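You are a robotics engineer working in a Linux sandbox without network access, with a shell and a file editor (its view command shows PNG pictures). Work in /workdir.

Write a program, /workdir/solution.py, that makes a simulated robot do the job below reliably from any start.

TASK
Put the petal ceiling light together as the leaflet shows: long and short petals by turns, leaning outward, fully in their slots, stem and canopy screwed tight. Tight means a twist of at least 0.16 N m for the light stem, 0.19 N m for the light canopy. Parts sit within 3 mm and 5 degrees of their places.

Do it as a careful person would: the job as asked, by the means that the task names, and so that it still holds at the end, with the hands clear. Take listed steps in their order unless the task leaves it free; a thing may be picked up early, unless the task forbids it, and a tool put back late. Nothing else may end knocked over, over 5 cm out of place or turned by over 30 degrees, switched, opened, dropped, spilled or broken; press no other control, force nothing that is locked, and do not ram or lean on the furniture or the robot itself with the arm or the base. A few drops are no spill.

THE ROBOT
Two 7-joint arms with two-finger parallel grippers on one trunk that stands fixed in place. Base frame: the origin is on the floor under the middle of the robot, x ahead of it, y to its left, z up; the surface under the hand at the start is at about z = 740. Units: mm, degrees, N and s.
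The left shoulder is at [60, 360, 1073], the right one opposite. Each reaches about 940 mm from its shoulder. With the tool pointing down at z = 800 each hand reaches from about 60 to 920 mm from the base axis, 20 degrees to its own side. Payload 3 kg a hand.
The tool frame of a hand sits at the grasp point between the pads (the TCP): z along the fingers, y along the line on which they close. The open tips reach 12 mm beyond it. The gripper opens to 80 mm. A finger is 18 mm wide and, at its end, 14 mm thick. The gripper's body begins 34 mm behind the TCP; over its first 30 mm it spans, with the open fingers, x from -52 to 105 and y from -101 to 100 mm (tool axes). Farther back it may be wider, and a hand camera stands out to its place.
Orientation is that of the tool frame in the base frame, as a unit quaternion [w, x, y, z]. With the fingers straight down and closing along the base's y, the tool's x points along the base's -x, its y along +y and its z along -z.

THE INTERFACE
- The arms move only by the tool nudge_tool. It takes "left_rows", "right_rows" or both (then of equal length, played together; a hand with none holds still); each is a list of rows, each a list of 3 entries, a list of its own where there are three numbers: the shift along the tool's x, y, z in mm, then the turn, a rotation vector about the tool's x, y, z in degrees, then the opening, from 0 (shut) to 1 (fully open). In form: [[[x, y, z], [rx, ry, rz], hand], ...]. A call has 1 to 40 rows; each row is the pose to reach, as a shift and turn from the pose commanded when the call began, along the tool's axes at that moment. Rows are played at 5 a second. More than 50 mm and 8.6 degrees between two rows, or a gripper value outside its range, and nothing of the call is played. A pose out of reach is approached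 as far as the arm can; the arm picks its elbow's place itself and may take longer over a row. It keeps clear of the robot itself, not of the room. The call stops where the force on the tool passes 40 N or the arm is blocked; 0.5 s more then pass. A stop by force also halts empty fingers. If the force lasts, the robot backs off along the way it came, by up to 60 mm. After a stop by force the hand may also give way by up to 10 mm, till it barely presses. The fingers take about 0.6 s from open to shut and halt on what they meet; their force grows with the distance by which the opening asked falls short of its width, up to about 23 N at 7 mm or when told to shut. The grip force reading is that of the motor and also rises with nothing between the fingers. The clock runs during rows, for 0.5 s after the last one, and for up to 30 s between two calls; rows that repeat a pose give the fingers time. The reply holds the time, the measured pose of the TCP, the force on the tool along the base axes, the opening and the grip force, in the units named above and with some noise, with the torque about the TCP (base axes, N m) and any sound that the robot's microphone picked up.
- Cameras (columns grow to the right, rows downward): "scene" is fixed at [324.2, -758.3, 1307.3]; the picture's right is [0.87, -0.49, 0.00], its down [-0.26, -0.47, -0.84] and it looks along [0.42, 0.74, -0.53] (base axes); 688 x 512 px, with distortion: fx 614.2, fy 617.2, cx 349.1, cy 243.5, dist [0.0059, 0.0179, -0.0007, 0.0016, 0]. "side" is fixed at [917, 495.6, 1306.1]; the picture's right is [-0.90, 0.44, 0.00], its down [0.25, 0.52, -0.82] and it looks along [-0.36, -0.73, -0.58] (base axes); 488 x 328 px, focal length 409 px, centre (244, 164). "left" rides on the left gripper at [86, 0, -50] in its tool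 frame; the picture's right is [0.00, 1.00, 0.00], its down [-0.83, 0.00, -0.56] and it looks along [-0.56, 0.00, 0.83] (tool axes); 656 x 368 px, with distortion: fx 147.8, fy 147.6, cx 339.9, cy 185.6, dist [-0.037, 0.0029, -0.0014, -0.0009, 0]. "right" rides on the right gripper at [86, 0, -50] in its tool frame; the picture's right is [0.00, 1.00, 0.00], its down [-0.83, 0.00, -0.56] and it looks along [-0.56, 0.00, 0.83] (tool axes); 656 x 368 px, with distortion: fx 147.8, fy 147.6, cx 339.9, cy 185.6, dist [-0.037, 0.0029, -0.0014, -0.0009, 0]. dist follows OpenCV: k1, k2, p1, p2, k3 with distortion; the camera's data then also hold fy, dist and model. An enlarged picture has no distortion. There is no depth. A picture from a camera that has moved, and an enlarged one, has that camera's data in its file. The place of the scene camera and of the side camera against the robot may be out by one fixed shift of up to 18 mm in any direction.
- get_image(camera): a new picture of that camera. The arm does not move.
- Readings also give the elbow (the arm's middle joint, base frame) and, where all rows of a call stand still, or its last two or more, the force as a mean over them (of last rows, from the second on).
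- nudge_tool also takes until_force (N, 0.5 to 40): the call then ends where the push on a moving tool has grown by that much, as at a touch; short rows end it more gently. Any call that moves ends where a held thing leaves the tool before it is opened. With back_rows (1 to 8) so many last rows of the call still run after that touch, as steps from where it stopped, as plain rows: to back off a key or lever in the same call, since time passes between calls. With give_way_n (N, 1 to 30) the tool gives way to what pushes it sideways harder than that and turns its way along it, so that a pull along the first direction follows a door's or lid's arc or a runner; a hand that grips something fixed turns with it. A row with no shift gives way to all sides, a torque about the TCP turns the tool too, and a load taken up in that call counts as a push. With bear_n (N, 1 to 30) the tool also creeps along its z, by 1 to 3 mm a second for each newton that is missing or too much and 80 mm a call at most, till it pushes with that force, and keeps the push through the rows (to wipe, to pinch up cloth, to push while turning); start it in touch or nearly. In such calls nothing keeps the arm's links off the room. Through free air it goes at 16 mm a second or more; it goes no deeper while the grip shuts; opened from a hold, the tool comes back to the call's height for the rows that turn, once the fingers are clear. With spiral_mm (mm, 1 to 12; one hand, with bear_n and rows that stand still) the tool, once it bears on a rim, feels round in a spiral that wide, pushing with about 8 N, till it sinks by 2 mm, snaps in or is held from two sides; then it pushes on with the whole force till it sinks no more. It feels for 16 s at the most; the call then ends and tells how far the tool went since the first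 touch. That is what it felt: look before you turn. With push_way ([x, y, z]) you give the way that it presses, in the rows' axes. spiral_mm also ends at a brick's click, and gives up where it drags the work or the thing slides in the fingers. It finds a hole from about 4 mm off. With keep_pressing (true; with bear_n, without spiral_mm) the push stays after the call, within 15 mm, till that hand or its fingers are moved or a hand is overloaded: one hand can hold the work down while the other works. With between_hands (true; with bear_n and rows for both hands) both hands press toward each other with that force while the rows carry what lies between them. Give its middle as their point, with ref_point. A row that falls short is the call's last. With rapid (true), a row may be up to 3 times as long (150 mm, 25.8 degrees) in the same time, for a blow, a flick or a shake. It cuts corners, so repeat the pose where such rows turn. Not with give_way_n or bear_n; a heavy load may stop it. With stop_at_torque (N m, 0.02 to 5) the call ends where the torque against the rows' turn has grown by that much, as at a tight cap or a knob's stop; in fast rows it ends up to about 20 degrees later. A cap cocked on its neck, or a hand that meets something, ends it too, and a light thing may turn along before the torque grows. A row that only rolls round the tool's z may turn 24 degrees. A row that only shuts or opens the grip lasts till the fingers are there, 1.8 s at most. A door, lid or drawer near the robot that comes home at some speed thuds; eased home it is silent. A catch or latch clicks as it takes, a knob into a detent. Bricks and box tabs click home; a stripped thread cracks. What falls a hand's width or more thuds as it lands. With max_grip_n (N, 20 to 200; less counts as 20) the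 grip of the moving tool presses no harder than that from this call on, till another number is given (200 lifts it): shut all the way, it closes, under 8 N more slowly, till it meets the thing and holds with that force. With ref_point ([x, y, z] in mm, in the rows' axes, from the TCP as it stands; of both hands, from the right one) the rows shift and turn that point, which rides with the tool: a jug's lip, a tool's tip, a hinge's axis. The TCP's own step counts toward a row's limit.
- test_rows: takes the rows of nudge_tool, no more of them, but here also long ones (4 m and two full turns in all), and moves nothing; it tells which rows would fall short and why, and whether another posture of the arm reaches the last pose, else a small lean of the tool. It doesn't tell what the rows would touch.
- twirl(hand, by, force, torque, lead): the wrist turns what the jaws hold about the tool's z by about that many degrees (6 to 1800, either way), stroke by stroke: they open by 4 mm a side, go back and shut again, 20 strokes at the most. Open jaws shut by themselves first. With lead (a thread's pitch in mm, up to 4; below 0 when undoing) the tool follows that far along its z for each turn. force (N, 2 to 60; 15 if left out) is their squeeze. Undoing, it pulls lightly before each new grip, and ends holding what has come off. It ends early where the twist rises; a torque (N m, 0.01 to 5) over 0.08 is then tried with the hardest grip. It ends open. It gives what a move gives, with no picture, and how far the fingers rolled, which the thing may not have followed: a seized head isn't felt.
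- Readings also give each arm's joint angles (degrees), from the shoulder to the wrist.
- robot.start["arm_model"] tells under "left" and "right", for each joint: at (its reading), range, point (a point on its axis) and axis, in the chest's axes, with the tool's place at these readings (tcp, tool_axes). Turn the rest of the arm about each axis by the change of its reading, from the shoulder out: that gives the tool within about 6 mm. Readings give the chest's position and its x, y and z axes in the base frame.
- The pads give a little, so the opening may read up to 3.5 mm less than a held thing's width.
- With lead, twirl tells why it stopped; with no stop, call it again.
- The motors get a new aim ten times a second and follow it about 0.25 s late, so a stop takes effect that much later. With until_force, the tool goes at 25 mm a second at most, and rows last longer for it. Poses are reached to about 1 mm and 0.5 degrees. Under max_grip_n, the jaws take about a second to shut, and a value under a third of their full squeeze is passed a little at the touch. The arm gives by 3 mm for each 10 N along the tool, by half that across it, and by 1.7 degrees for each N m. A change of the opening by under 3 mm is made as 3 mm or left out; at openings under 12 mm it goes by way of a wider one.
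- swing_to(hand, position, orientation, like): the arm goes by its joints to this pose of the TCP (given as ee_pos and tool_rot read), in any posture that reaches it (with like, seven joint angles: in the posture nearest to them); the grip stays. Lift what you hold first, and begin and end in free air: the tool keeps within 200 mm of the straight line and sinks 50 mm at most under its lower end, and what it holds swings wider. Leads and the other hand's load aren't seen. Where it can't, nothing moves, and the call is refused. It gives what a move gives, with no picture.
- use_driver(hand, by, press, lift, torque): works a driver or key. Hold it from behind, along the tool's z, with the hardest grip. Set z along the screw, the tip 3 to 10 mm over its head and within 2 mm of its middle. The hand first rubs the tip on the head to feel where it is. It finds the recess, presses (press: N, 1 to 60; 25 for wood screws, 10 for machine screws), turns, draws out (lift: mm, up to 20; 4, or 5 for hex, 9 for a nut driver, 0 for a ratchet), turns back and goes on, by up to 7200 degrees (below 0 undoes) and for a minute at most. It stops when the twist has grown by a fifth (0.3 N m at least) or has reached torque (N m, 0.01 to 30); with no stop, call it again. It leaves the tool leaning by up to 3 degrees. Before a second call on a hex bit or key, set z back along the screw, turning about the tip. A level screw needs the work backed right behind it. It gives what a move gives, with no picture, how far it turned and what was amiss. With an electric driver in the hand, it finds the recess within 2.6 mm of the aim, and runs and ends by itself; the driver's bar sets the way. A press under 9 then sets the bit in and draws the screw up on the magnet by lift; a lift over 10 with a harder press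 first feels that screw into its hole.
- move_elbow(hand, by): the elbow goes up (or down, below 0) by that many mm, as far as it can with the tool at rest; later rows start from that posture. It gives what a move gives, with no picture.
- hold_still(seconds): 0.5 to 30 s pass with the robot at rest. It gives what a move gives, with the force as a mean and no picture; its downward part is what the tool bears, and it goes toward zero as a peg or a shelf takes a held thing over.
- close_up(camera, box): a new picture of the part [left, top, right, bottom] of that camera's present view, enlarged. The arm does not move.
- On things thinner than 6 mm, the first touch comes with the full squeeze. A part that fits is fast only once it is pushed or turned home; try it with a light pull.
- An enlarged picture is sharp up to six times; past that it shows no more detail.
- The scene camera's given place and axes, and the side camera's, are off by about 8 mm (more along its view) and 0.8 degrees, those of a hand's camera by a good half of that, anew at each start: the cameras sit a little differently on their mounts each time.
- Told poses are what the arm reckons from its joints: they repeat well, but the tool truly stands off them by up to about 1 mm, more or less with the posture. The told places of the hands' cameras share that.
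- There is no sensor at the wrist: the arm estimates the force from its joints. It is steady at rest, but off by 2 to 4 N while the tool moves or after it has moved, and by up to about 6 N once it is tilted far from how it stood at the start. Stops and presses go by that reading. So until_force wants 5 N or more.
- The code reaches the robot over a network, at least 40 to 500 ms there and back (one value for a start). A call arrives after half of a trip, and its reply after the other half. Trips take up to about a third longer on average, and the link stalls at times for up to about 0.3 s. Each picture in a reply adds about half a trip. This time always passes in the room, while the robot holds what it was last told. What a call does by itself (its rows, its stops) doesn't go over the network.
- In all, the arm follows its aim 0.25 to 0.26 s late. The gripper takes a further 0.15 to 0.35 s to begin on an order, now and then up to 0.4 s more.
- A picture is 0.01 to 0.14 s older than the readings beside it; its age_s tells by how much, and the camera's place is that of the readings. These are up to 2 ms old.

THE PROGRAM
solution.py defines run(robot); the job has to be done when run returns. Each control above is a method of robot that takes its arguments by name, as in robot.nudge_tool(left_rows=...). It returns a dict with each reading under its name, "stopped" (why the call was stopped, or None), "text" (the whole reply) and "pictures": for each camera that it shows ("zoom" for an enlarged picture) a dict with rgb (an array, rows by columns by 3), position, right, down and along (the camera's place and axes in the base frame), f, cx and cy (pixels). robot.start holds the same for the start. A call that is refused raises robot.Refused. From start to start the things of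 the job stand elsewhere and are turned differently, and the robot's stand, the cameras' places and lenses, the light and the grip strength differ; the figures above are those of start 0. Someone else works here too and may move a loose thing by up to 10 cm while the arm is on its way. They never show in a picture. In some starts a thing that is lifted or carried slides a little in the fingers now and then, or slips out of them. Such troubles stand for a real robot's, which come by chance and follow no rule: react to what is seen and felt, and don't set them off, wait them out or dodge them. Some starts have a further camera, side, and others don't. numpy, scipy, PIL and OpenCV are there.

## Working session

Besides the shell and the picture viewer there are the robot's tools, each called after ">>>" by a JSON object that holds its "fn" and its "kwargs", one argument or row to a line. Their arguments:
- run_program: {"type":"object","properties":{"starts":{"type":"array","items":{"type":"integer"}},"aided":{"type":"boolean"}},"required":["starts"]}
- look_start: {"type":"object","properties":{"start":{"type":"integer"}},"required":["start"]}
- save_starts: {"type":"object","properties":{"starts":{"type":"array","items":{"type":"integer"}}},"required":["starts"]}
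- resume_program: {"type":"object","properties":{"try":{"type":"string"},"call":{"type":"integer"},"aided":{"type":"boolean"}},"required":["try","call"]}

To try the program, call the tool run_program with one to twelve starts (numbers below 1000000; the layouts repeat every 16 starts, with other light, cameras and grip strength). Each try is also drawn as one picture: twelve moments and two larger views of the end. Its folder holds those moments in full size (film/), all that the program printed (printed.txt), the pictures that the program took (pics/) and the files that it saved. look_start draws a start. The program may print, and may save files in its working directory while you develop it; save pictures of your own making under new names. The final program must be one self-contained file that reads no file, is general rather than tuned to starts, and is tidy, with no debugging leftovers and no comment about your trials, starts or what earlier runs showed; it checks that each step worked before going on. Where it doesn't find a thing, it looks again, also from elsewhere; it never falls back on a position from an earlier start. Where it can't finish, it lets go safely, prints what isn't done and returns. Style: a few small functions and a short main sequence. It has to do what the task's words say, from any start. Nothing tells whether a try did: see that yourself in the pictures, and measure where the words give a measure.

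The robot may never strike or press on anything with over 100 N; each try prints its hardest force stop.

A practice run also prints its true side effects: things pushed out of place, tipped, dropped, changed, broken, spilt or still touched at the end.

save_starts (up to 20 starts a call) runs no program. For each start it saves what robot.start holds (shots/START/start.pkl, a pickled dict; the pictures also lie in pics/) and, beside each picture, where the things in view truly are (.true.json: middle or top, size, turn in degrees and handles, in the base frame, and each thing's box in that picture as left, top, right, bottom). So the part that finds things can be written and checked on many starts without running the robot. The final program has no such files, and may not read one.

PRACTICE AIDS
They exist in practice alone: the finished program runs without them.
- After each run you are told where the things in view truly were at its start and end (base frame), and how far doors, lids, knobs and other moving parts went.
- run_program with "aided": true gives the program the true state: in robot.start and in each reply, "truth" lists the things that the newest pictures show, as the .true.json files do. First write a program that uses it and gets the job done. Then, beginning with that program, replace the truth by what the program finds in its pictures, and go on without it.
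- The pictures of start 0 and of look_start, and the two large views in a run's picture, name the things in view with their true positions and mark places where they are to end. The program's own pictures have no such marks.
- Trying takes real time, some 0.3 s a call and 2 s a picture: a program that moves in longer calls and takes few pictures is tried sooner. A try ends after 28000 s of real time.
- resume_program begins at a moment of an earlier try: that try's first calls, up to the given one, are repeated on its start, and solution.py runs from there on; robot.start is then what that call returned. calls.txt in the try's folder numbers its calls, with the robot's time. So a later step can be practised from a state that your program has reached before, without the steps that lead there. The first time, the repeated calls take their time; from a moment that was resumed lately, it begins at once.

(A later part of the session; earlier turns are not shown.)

View /workdir/v/a.png

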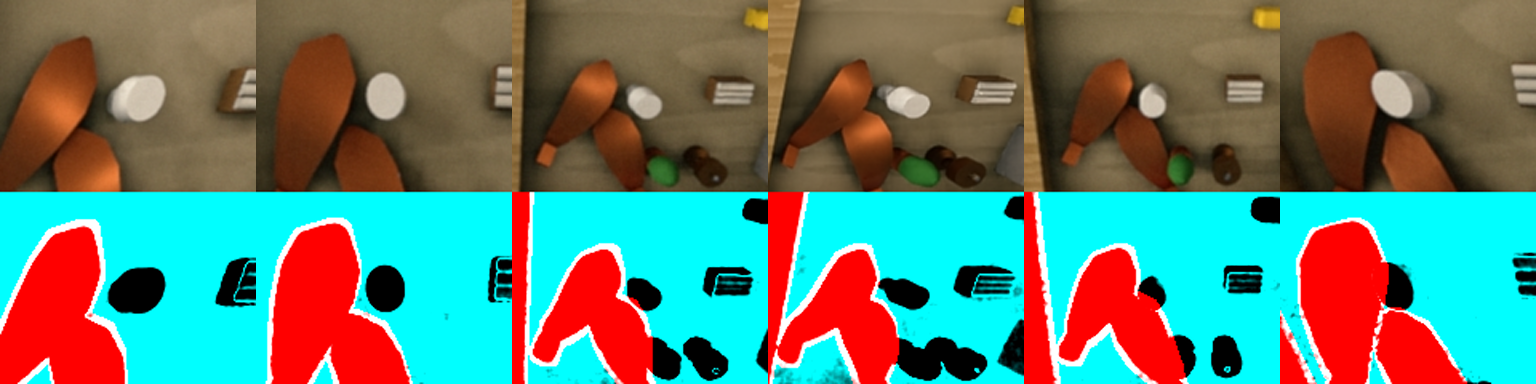

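```bash
cd /workdir && wc -l src/*.py dev/wrap.py
```

```text
   99 src/00_head.py
  154 src/05_shapes.py
  259 src/10_vision.py
  178 src/15_search.py
   48 src/20_kinematics.py
   64 src/25_room.py
  224 src/30_arm.py
  142 src/35_looking.py
  130 src/40_grasps.py
  277 src/45_handling.py
  130 src/50_main.py
   85 dev/wrap.py
 1790 total
## context 4
Petal blade has V section (creased) - model refit. resume works (dev/resume.txt -> runs/N/st/<call>.pkl). ./lg.sh run from to [drop-pattern] shows log compactly. dev/ed.py sub/fn edit helpers. d.state(run,n), near(c,x,y).
Starts in one run_program call run in parallel; real time = .3/call + 2/picture + CPU.
```

```bash
cd /workdir && cat src/00_head.py src/05_shapes.py src/10_vision.py
```

```text
"""Put the petal ceiling light together: ring, short petals, long petals, stem, canopy.

The parts are found by fitting their shapes to the outlines in the hand cameras' pictures.
Poses are 4 x 4 matrices in the base frame; lengths are in mm and angles in degrees.
"""
import collections
import contextlib
import copy
import functools
import itertools

import cv2
import numpy as np
from scipy import ndimage
from scipy.spatial import cKDTree
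from scipy.spatial.transform import Rotation

TABLE = 740.0
HANDS = ("right", "left")
ARM_RADIUS = 72.0
APPROACH, HOVER = 60.0, 35.0
PITCH, PRESS = 1.25, 8.0
UP = np.array([0.0, 0.0, 1.0])


class Trouble(Exception):
    """A step did not work out."""


class Lost(Trouble):
    """The table is not as it was thought to be."""


# ---------------------------------------------------------------- geometry

def pose(place=(0, 0, 0), axes=None):
    out = np.eye(4)
    out[:3, 3] = place
    if axes is not None:
        out[:3, :3] = axes
    return out


def shift(x=0.0, y=0.0, z=0.0):
    return pose((x, y, z))


def turn(x=0.0, y=0.0, z=0.0):
    """The pose that turns by a rotation vector."""
    return pose(axes=cv2.Rodrigues(np.radians([x, y, z], dtype=float))[0])


def twist(of):
    """Shift and rotation vector of a pose."""
    return np.r_[of[:3, 3], Rotation.from_matrix(of[:3, :3]).as_rotvec(degrees=True)]


def untwist(six):
    return shift(*six[:3]) @ turn(*six[3:6])


def inverse(of):
    return np.linalg.inv(of)


def moved(by, points):
    return np.asarray(points) @ np.swapaxes(by[..., :3, :3], -1, -2) + (
        by[:3, 3] if by.ndim == 2 else by[..., None, :3, 3])


def length(vectors):
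    return np.linalg.norm(vectors, axis=-1)


def unit(vectors):
    vectors = np.asarray(vectors, float)
    return vectors / (length(vectors)[..., None] + 1e-12)


def tool_pose(place, along, closing):
    """The tool at a place, fingers along one direction, closing as near as may be along another."""
    z = unit(along)
    x = unit(np.cross(closing, z))
    return pose(place, np.c_[x, np.cross(z, x), z])


def downward(yaw=0.0, pitch=0.0):
    """Fingers down; with yaw 0 the camera looks ahead, and pitch swings the fingers that way."""
    return turn(z=yaw) @ turn(y=180 - pitch)


def spins(step, up_to=360):
    return [turn(z=angle) for angle in range(0, up_to, step)]


def ramp(value, zero, one):
    return np.clip((value - zero) / (one - zero), 0, 1)


# ---------------------------------------------------------------- shapes of the things

class Shape:
    """A body lofted through cross sections, with points along its edges and on its skin.

    `marks` are closed lines on upward faces (slots, holes, rims) that show in pictures too.
    """

    def __init__(self, name, colour, sections, marks=(), spacing=2.5):
        self.name, self.colour = name, colour
        self.sections = np.array(sections, float)
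        rings, corners = self.sections.shape[:2]
        self.vertices = self.sections.reshape(-1, 3)
        self.middle = (self.vertices.min(0) + self.vertices.max(0)) / 2
        self.radius = length(self.vertices - self.middle).max()
        index = np.arange(rings * corners).reshape(rings, corners)
        beside = np.roll(index, -1, 1)
        quads = np.stack([index[:-1], beside[:-1], beside[1:], index[1:]], -1).reshape(-1, 4)
        self.faces = list(quads) + [index[0, ::-1], index[-1]]
        self.normals = np.array([unit(np.cross(corners, np.roll(corners, -1, 0)).sum(0))
                                 for corners in (self.vertices[face] for face in self.faces)])
        self.edges = self._edge_points(spacing)
        self.marks = self._mark_points(marks, spacing)
        skin = np.vstack([polygon_points(self.vertices[face], spacing) for face in self.faces])
        self.skin = thinned(skin, spacing)
        self.probe = thinned(skin, 7)

    def _edge_points(self, spacing):
        """Rows of: point, direction, and the normals of the two faces that meet there."""
        normals = {}
        for face, normal in zip(self.faces, self.normals):
            for ends in zip(face, np.roll(face, -1)):
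                normals.setdefault(tuple(sorted(ends)), []).append(normal)
        return np.array([[point, unit(self.vertices[b] - self.vertices[a]), *pair]
                         for (a, b), pair in normals.items()
                         for point in line_points(self.vertices[a], self.vertices[b], spacing)])

    @staticmethod
    def _mark_points(marks, spacing):
        return np.array([[point, unit(b - a)] for line in marks
                         for a, b in zip(line, np.roll(line, -1, 0))
                         for point in line_points(a, b, spacing)]).reshape(-1, 2, 3)


def line_points(a, b, spacing):
    count = max(1, round(length(b - a) / spacing))
    return a + np.outer((np.arange(count) + 0.5) / count, b - a)


def polygon_points(corners, spacing):
    """Points all over a convex polygon."""
    middle = corners.mean(0)
    steps = int(length(corners - middle).max() / spacing) + 1
    rings = [middle + (corners - middle) * (k + 1) / steps for k in range(steps)]
    return np.vstack([corners] + [line_points(a, b, spacing) for ring in rings[::-1]
                                  for a, b in zip(ring, np.roll(ring, -1, 0))])


def thinned(points, cell):
    _, first = np.unique(np.floor(points / cell).astype(int), axis=0, return_index=True)
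    return points[first]


def circle(radius, height, corners=36):
    angle = np.arange(corners) * 2 * np.pi / corners
    return np.c_[radius * np.cos(angle), radius * np.sin(angle), np.full(corners, height)]


def oblong(thick, wide, height=0.0):
    return np.array([[u * thick / 2, v * wide / 2, height]
                     for u, v in ((1, -1), (1, 1), (-1, 1), (-1, -1))])


def block_shape(name, colour, size, spacing=4.0):
    return Shape(name, colour, [oblong(*size[:2]), oblong(*size)], spacing=spacing)


def round_shape(name, colour, outline, marks=()):
    return Shape(name, colour, [circle(r, z) for r, z in outline], marks)


def creased(thick, wide, height=0.0, crease=0.0):
    """An oblong whose middle stands out along x."""
    return np.array([[u * thick / 2 + crease * (0.5 - abs(v)), v * wide / 2, height]
                     for u in (1, -1) for v in (-u, 0, u)])


def petal_shape(name, colour, blade):
    """Origin at the root of the tab, z up along the tab, x the way the blade leans.

    `blade` lists x, z and width where its facets meet.
    """
    slope = np.degrees(np.arctan2(*np.diff(np.array(blade)[:, :2], axis=0).T))
    slope = np.r_[slope[0], (slope[:-1] + slope[1:]) / 2, slope[-1]]
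    sections = [creased(1.7, 11, -TAB_LENGTH), creased(3.2, TAB_WIDTH, 1.5 - TAB_LENGTH), creased(3.2, TAB_WIDTH)]
    sections += [moved(shift(x, 0, z) @ turn(y=lean), creased(1.3, width, 0, 1.55))
                 for (x, z, width), lean in zip(blade, slope)]
    shape = Shape(name, colour, sections)
    shape.spine = np.array([(0, -TAB_LENGTH, TAB_WIDTH)] + blade)
    return shape


TAB_WIDTH, TAB_LENGTH = 12.9, 20.0
HUB_TOP, POST_TOP, RING_HEIGHT, STEM_HEIGHT, CANOPY_HEIGHT = 26.0, 64.0, 30.0, 138.0, 36.0
SLOTS = [turn(z=36 * k) @ shift(40, 0, HUB_TOP) for k in range(10)]

SHORT = petal_shape("short petal", "copper", [
    (0.6, 0.4, 13.8), (5.66, 4.46, 19.87), (20.1, 15.3, 26.17), (34.41, 30.4, 34.26), (44.46, 49.8, 39.13),
    (48.05, 67.65, 34.24), (48.87, 83.43, 6.4)])
LONG = petal_shape("long petal", "brass", [
    (1.0, 0.8, 13.8), (7.89, 7.9, 19.78), (28.07, 23.06, 31.96), (47.94, 44.01, 41.9), (61.93, 71.09, 47.94),
    (66.87, 96.03, 41.97), (67.85, 118.04, 7.95)])
PETALS = (SHORT, LONG)
HUB = round_shape("hub", "brass", [(52, 8), (52, HUB_TOP)],
                  [moved(slot, oblong(3.5, 13.6)) for slot in SLOTS] + [circle(52, HUB_TOP)])
POST = round_shape("post", "brass", [(4, HUB_TOP), (4, POST_TOP)])
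RING = round_shape("ring", "white", [(24, 0), (24, RING_HEIGHT)],
                   [circle(4.5, RING_HEIGHT, 16), circle(24, RING_HEIGHT)])
STEM = round_shape("stem", "brass", [(11, 0), (11, 18), (9.4, 20), (9.4, 98), (11, 100), (11, 130),
                                     (3.7, 130.1), (3.7, STEM_HEIGHT)])
CANOPY = round_shape("canopy", "canopy", [(16, 0), (16, 15), (28, 20), (28, CANOPY_HEIGHT)],
                     [circle(26, CANOPY_HEIGHT), circle(4, CANOPY_HEIGHT, 16)])
RACK = block_shape("rack", "wood", (300, 91, 22))
BOARD = block_shape("board", "wood", (240, 64, 8))
LEAFLET = Shape("leaflet", "white", [oblong(4, 410) + (2, 0, 0), oblong(4, 410, 257) + (156.5, 0, 0)], spacing=6)
FOOT = Shape("leaflet's foot", "white", [oblong(160, 410, z) + (82, 0, 0) for z in (0, 4)], spacing=6)

# The parts in the leaflet's order, how far each goes into its seat, and where the round ones sit.
PARTS = {RING: 1, SHORT: 5, LONG: 5, STEM: 1, CANOPY: 1}
SCREWED = (STEM, CANOPY)
ENTRY = {RING: POST_TOP - HUB_TOP, SHORT: 16.0, LONG: 16.0, STEM: 9.0, CANOPY: 9.0}
SEAT_HEIGHT = {RING: HUB_TOP, STEM: HUB_TOP + RING_HEIGHT, CANOPY: HUB_TOP + RING_HEIGHT + 130}

# Parts of a hand in its tool frame, as ranges of x, y and z; a finger's y counts from its pad.
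FINGER = [((-9, 9), (0, 15), (4, 12)), ((-9.5, 9.5), (0, 18), (-4, 4)), ((-10, 10), (0, 21), (-13, -4)),
          ((-10.5, 10.5), (0, 26), (-34, -13))]
PALM = [((-20, 20), (-102, 102), (-60, -34)), ((-28, 28), (-102, 102), (-160, -60)),
        ((-52, -20), (-16, 16), (-80, -40)), ((20, 106), (-13, 13), (-90, -43)), ((-48, 48), (-48, 48), (-290, -98))]


def box_shape(ranges):
    (left, right), (near, far), heights = ranges
    middle = ((left + right) / 2, (near + far) / 2, 0)
    return Shape("hand", None, [oblong(right - left, far - near, z) + middle for z in heights], spacing=5)


FINGER_SHAPES, PALM_SHAPES = list(map(box_shape, FINGER)), list(map(box_shape, PALM))


def hand_solids(tool, gap):
    fingers = [(shape, tool @ turn(z=side) @ shift(y=gap / 2)) for shape in FINGER_SHAPES for side in (0, 180)]
    return fingers + [(shape, tool) for shape in PALM_SHAPES]


# ---------------------------------------------------------------- pictures and outline fitting

class Camera:
    """What is learnt about a camera: its offset from the told place and the table's colour in it."""

    def __init__(self, name):
        self.name = name
        self.offset, self.learnt = np.eye(4), False
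        self.table_colour = np.array([0.11, 0.28])

    def learn_table_colour(self, views):
        """Take the commonest colour in pictures of the table."""
        colours = np.vstack([view.chroma()[::4, ::4, :2].reshape(-1, 2) for view in views])
        self.table_colour = np.median(colours, 0)
        for width in (0.2, 0.1, 0.05, 0.05, 0.05):
            self.table_colour = colours[length(colours - self.table_colour) < width].mean(0)
        for view in views:
            view.maps.clear()


class View:
    """One undistorted picture. `nearness` is one over the depth of known things in it."""

    def __init__(self, camera, picture):
        self.camera, self.rgb = camera, picture["rgb"]
        self.told = told_pose(picture)
        self.focal = picture["f"]
        self.centre = np.array([picture["cx"], picture["cy"]]) - 0.5
        self.nearness = np.zeros(self.rgb.shape[:2], np.float32)
        self.tone = cv2.GaussianBlur(np.sqrt(self.rgb.astype(np.float32)), (0, 0), 0.6)
        self.maps = {}

    @property
    def pose(self):
        return self.told @ self.camera.offset

    def depth(self, points):
        return (points - self.pose[:3, 3]) @ self.pose[:3, 2]

    def project(self, points):
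        seen = moved(inverse(self.pose), points)
        return seen[..., :2] / np.maximum(seen[..., 2:], 1e-3) * self.focal + self.centre

    def at(self, image, pixels, outside=0):
        """The values of an image at the nearest pixels."""
        height, width = image.shape[:2]
        u, v = np.moveaxis(np.rint(np.clip(pixels, -1, 1e4)).astype(np.int32), -1, 0)
        values = image[np.clip(v, 0, height - 1), np.clip(u, 0, width - 1)]
        values[(u < 0) | (v < 0) | (u >= width) | (v >= height)] = outside
        return values

    def open_at(self, pixels, depth):
        return (self.at(self.nearness, pixels, 1) * np.maximum(depth - 2, 1) < 1) & (depth > 10)

    def shows(self, points):
        return self.open_at(self.project(points), self.depth(points))

    def silhouette(self, shape, where):
        mask = np.zeros(self.nearness.shape, np.uint8)
        corners = moved(where, shape.vertices)
        if self.depth(corners).min() > 5:
            pixels = np.rint(self.project(corners) * 8).astype(np.int32)
            for face in shape.faces:
                cv2.fillConvexPoly(mask, pixels[face], 1, shift=3)
        return mask

    def among(self, solids):
        """This view, with (shape, pose) pairs that hide what lies behind them."""
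        nearness, size = np.zeros_like(self.nearness), self.nearness.shape[::-1]
        for shape, where in solids:
            local = inverse(self.pose) @ where
            corners, pixels = moved(local, shape.vertices), self.project(moved(where, shape.vertices))
            for face, normal in zip(shape.faces, shape.normals @ local[:3, :3].T):
                distance = normal @ corners[face[0]]
                if distance > -0.5 or corners[face, 2].min() < 5:
                    continue
                low = np.maximum(pixels[face].min(0), 0).astype(int)
                high = np.minimum(pixels[face].max(0) + 2, size).astype(int)
                if (high > low).all():
                    u, v = ((np.arange(*span) - c) / self.focal for *span, c in zip(low, high, self.centre))
                    mask = np.zeros((len(v), len(u)), np.uint8)
                    cv2.fillConvexPoly(mask, np.rint(pixels[face] - low).astype(np.int32), 1)
                    plane = (normal[0] * u + normal[1] * v[:, None] + normal[2]) / distance
                    patch = nearness[low[1]:high[1], low[0]:high[0]]
                    np.maximum(patch, np.minimum(plane, 1 / corners[face, 2].min()) * mask, out=patch)
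        out = copy.copy(self)
        out.nearness = np.maximum(self.nearness, grown(nearness, 2))
        return out

    def without(self, solids):
        """This view, with all that is in line with these (shape, pose) pairs blanked out."""
        out = copy.copy(self)
        for shape, where in solids:
            out.nearness = np.maximum(out.nearness, grown(self.silhouette(shape, where), 4))
        return out

    def chroma(self):
        """Log red/green, log green/blue and log green."""
        logs = np.log(cv2.GaussianBlur(self.rgb.astype(np.float32), (0, 0), 0.7) + 3)
        return np.dstack([logs[..., 0] - logs[..., 1], logs[..., 1] - logs[..., 2], logs[..., 1]])

    def colour(self, name):
        """How much each pixel looks like a material, from 0 to 1."""
        if name not in self.maps:
            red, yellow, light = np.moveaxis(self.chroma() - np.r_[self.camera.table_colour, 0], -1, 0)
            self.maps[name] = COLOURS[name](red, yellow, light).astype(np.float32)
        return self.maps[name]


COLOURS = {
    "brass": lambda r, y, l: ramp(y - 0.5 * r, 0.36, 0.52) * ramp(r - 0.2 * y, 0.24, 0.14),
    "copper": lambda r, y, l: ramp(r, 0.2, 0.32) * ramp(r - 0.62 * y, 0.04, 0.16) * ramp(y - 0.3 * r, -0.15, -0.03),
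    "wood": lambda r, y, l: ramp(r, 0.04, 0.08) * ramp(r, 0.3, 0.22) * ramp(y, 0.06, 0.13) * ramp(y, 0.62, 0.5),
    "canopy": lambda *pixel: np.maximum(COLOURS["brass"](*pixel), COLOURS["white"](*pixel)),
    "white": lambda r, y, l: ramp(y, -0.1, -0.18) * ramp(abs(r + 0.07), 0.16, 0.1) * ramp(l, 3.9, 4.3),
    "table": lambda r, y, l: ramp(r, 0.08, 0.04) * ramp(r, -0.15, -0.09) * ramp(y, -0.16, -0.1) * ramp(y, 0.36, 0.26),
}


def told_pose(picture):
    axes = np.array([picture["right"], picture["down"], picture["along"]]).T
    return pose(picture["position"], Rotation.from_matrix(axes).as_matrix())


def grown(mask, pixels):
    return cv2.dilate(mask, np.ones((2 * pixels + 1,) * 2, np.uint8))


def outline(view, shape, where):
    """Points of the shape that should show as edges.

    Gives them with their outward normals across the line of sight, and which are on the silhouette.
    """
    eye = moved(inverse(where), view.pose[:3, 3])
    points, along, one, other = np.swapaxes(shape.edges, 0, 1)
    rim = ((points - eye) * one).sum(1) * ((points - eye) * other).sum(1) < 0
    points, normals = points[rim], unit(np.cross(along[rim], points[rim] - eye))
    normals *= np.sign((normals * (one + other)[rim]).sum(1))[:, None]
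    just_outside = points + normals * (2.2 * length(points - eye) / view.focal)[:, None]
    rim = view.at(view.silhouette(shape, where), view.project(moved(where, just_outside))) == 0
    marks, along = np.swapaxes(shape.marks[shape.marks[:, 0, 2] < eye[2]], 0, 1)
    points = moved(where, np.vstack([points[rim], marks]))
    normals = np.vstack([normals[rim], unit(np.cross(along, marks - eye))]) @ where[:3, :3].T
    on_rim = np.arange(len(points)) < rim.sum()
    shown = view.shows(points)
    return points[shown], normals[shown], on_rim[shown]


def find_edges(view, shape, where, reach):
    """Search across the outline for the picture's edges.

    Gives points, normals, the way to the edge in mm, the edge's strength (0 to 1) and mm per pixel.
    """
    points, normals, on_rim = outline(view, shape, where)
    if len(points) == 0:
        return points, normals, np.zeros(0), np.zeros(0), np.zeros(0)
    pixels = view.project(points)
    across = view.project(points + 0.1 * normals) - pixels
    pixel_size = 0.1 / length(across)
    across = unit(across)
    half = int(np.clip(reach / np.median(pixel_size), 2, 40) * 2)
    steps = np.arange(-half - 4, half + 5) * 0.5
    lines = pixels[:, None] + across[:, None] * steps[:, None]
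    sideways = (across[:, ::-1] * [1, -1])[:, None]

    def profile(image):
        return sum(cv2.remap(image, (lines + k * sideways).astype(np.float32), None, cv2.INTER_LINEAR,
                             borderMode=cv2.BORDER_REPLICATE) for k in (-1, 0, 1)) / 3

    tone, material = profile(view.tone), profile(view.colour(shape.colour))
    contrast = length(tone[:, 6:-2] - tone[:, 2:-6])
    likely = (0.1 + 0.9 * material[:, :-8]) * (1 - 0.7 * material[:, 8:])
    likely[~on_rim] = 1
    likely *= view.open_at(lines[:, 4:-4], view.depth(points)[:, None] - 3)
    peak = contrast >= ndimage.maximum_filter1d(contrast, 3, axis=1)
    peak[:, [0, -1]] = False
    score = np.tanh(contrast / 1.5) * likely * peak
    best = np.clip((score * (1 - 0.5 * (steps[4:-4] * 2 / half) ** 2)).argmax(1), 1, 2 * half - 1)
    rows = np.arange(len(best))
    before, top, after = (contrast[rows, best + k] for k in (-1, 0, 1))
    between = np.clip(0.5 * (after - before) / (2 * top - before - after + 1e-6), -0.5, 0.5)
    way = (steps[best + 4] + 0.5 * between) * pixel_size
    return points, normals, way, ramp(score[rows, best], 0.08, 0.4), pixel_size


def motion_rows(points, normals, frame):
    """How far each point moves along its normal for each small shift and turn of a frame."""
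    points, normals = moved(inverse(frame), points), normals @ frame[:3, :3]
    return np.c_[normals, np.radians(np.cross(points, normals))]


def robust_step(rows, way, weight, noise, reach, so_far, leeway):
    """Least squares that ignores stray edges and keeps within about `leeway` of the first guess."""
    stiffness = 1 / np.square(leeway)
    step = np.zeros(len(leeway))
    for width in reach * np.array([1, 0.6, 0.4, 0.25, 0.25]):
        trust = weight / noise ** 2 / (1 + ((rows @ step - way) / np.maximum(width, noise)) ** 2) ** 2
        step = np.linalg.solve((rows.T * trust) @ rows + np.diag(stiffness),
                               (rows.T * trust) @ way - stiffness * so_far)
    return step


SURE = 0.85
FREE = (20, 20, 20, 20, 20, 20)
UPRIGHT = (20, 20, 1, 0.001, 0.001, 20)
LEVEL = (20, 20, 0.05, 0.001, 0.001, 20)
FIXED = (0.001,) * 6
ONE_EYED = (20, 20, 0.4, 1, 1, 20)


def fit(shape, guess, views, reaches=(4, 2, 1, 0.6), leeway=FREE):
    """Move the shape till its outline lies on the pictures' edges.

    Gives its pose and the share of its outline that does. `leeway` holds along the shape's axes;
    if ONE_EYED, along the line of sight, as a single picture tells little about distance.
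    """
    about, where, support = shift(*shape.middle), guess, 0.0
    if leeway is ONE_EYED:
        eye = inverse(guess) @ views[0].pose
        about = tool_pose(shape.middle, shape.middle - eye[:3, 3], eye[:3, 0])
    for reach in reaches:
        found = [find_edges(view, shape, where, reach) for view in views]
        if sum(len(edges[0]) for edges in found) < 20:
            return guess, 0.0
        points, normals, way, strength, pixel_size = map(np.concatenate, zip(*found))
        rows = motion_rows(points, normals, where @ about)
        so_far = twist(inverse(guess @ about) @ where @ about)
        step = robust_step(rows, way, strength, 0.1 + pixel_size, reach, so_far, leeway)
        where = where @ about @ untwist(step) @ inverse(about)
        support = np.mean(strength * (abs(rows @ step - way) < 0.25 + 0.9 * pixel_size))
    return where, support


def best_fit(shape, guesses, views, leeway=FREE, enough=SURE):
    """Fit from several guesses, till one has enough support; a later one has to be clearly better."""
    best = guesses[0], 0.0
    for guess in guesses:
        where, support = fit(shape, guess, views, (8, 6, 4, 3, 2, 1.2), leeway)
        if support > best[1] + 0.03:
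            best = where, support
        if best[1] > enough:
            break
    return best


def calibrate(camera, hub, views, reaches):
    """Learn the camera's offset from views of the hub from several sides; gives the hub's pose."""
    hub, leeway = shift(z=TABLE - hub[2, 3]) @ hub, (20, 20, 0.001, 0.001, 0.001, 20, 4, 4, 4, 0.5, 0.5, 0.5)
    for reach in reaches:
        found = [find_edges(view, HUB, hub, reach) for view in views]
        rows = np.vstack([np.c_[motion_rows(*edges[:2], hub), -motion_rows(*edges[:2], view.pose)]
                          for view, edges in zip(views, found)])
        _, _, way, strength, pixel_size = map(np.concatenate, zip(*found))
        so_far = np.r_[np.zeros(6), twist(camera.offset)]
        step = robust_step(rows, way, strength / 30, 0.1 + pixel_size, reach, so_far, leeway)
        hub, camera.offset = hub @ untwist(step[:6]), camera.offset @ untwist(step[6:])
    return hub
```

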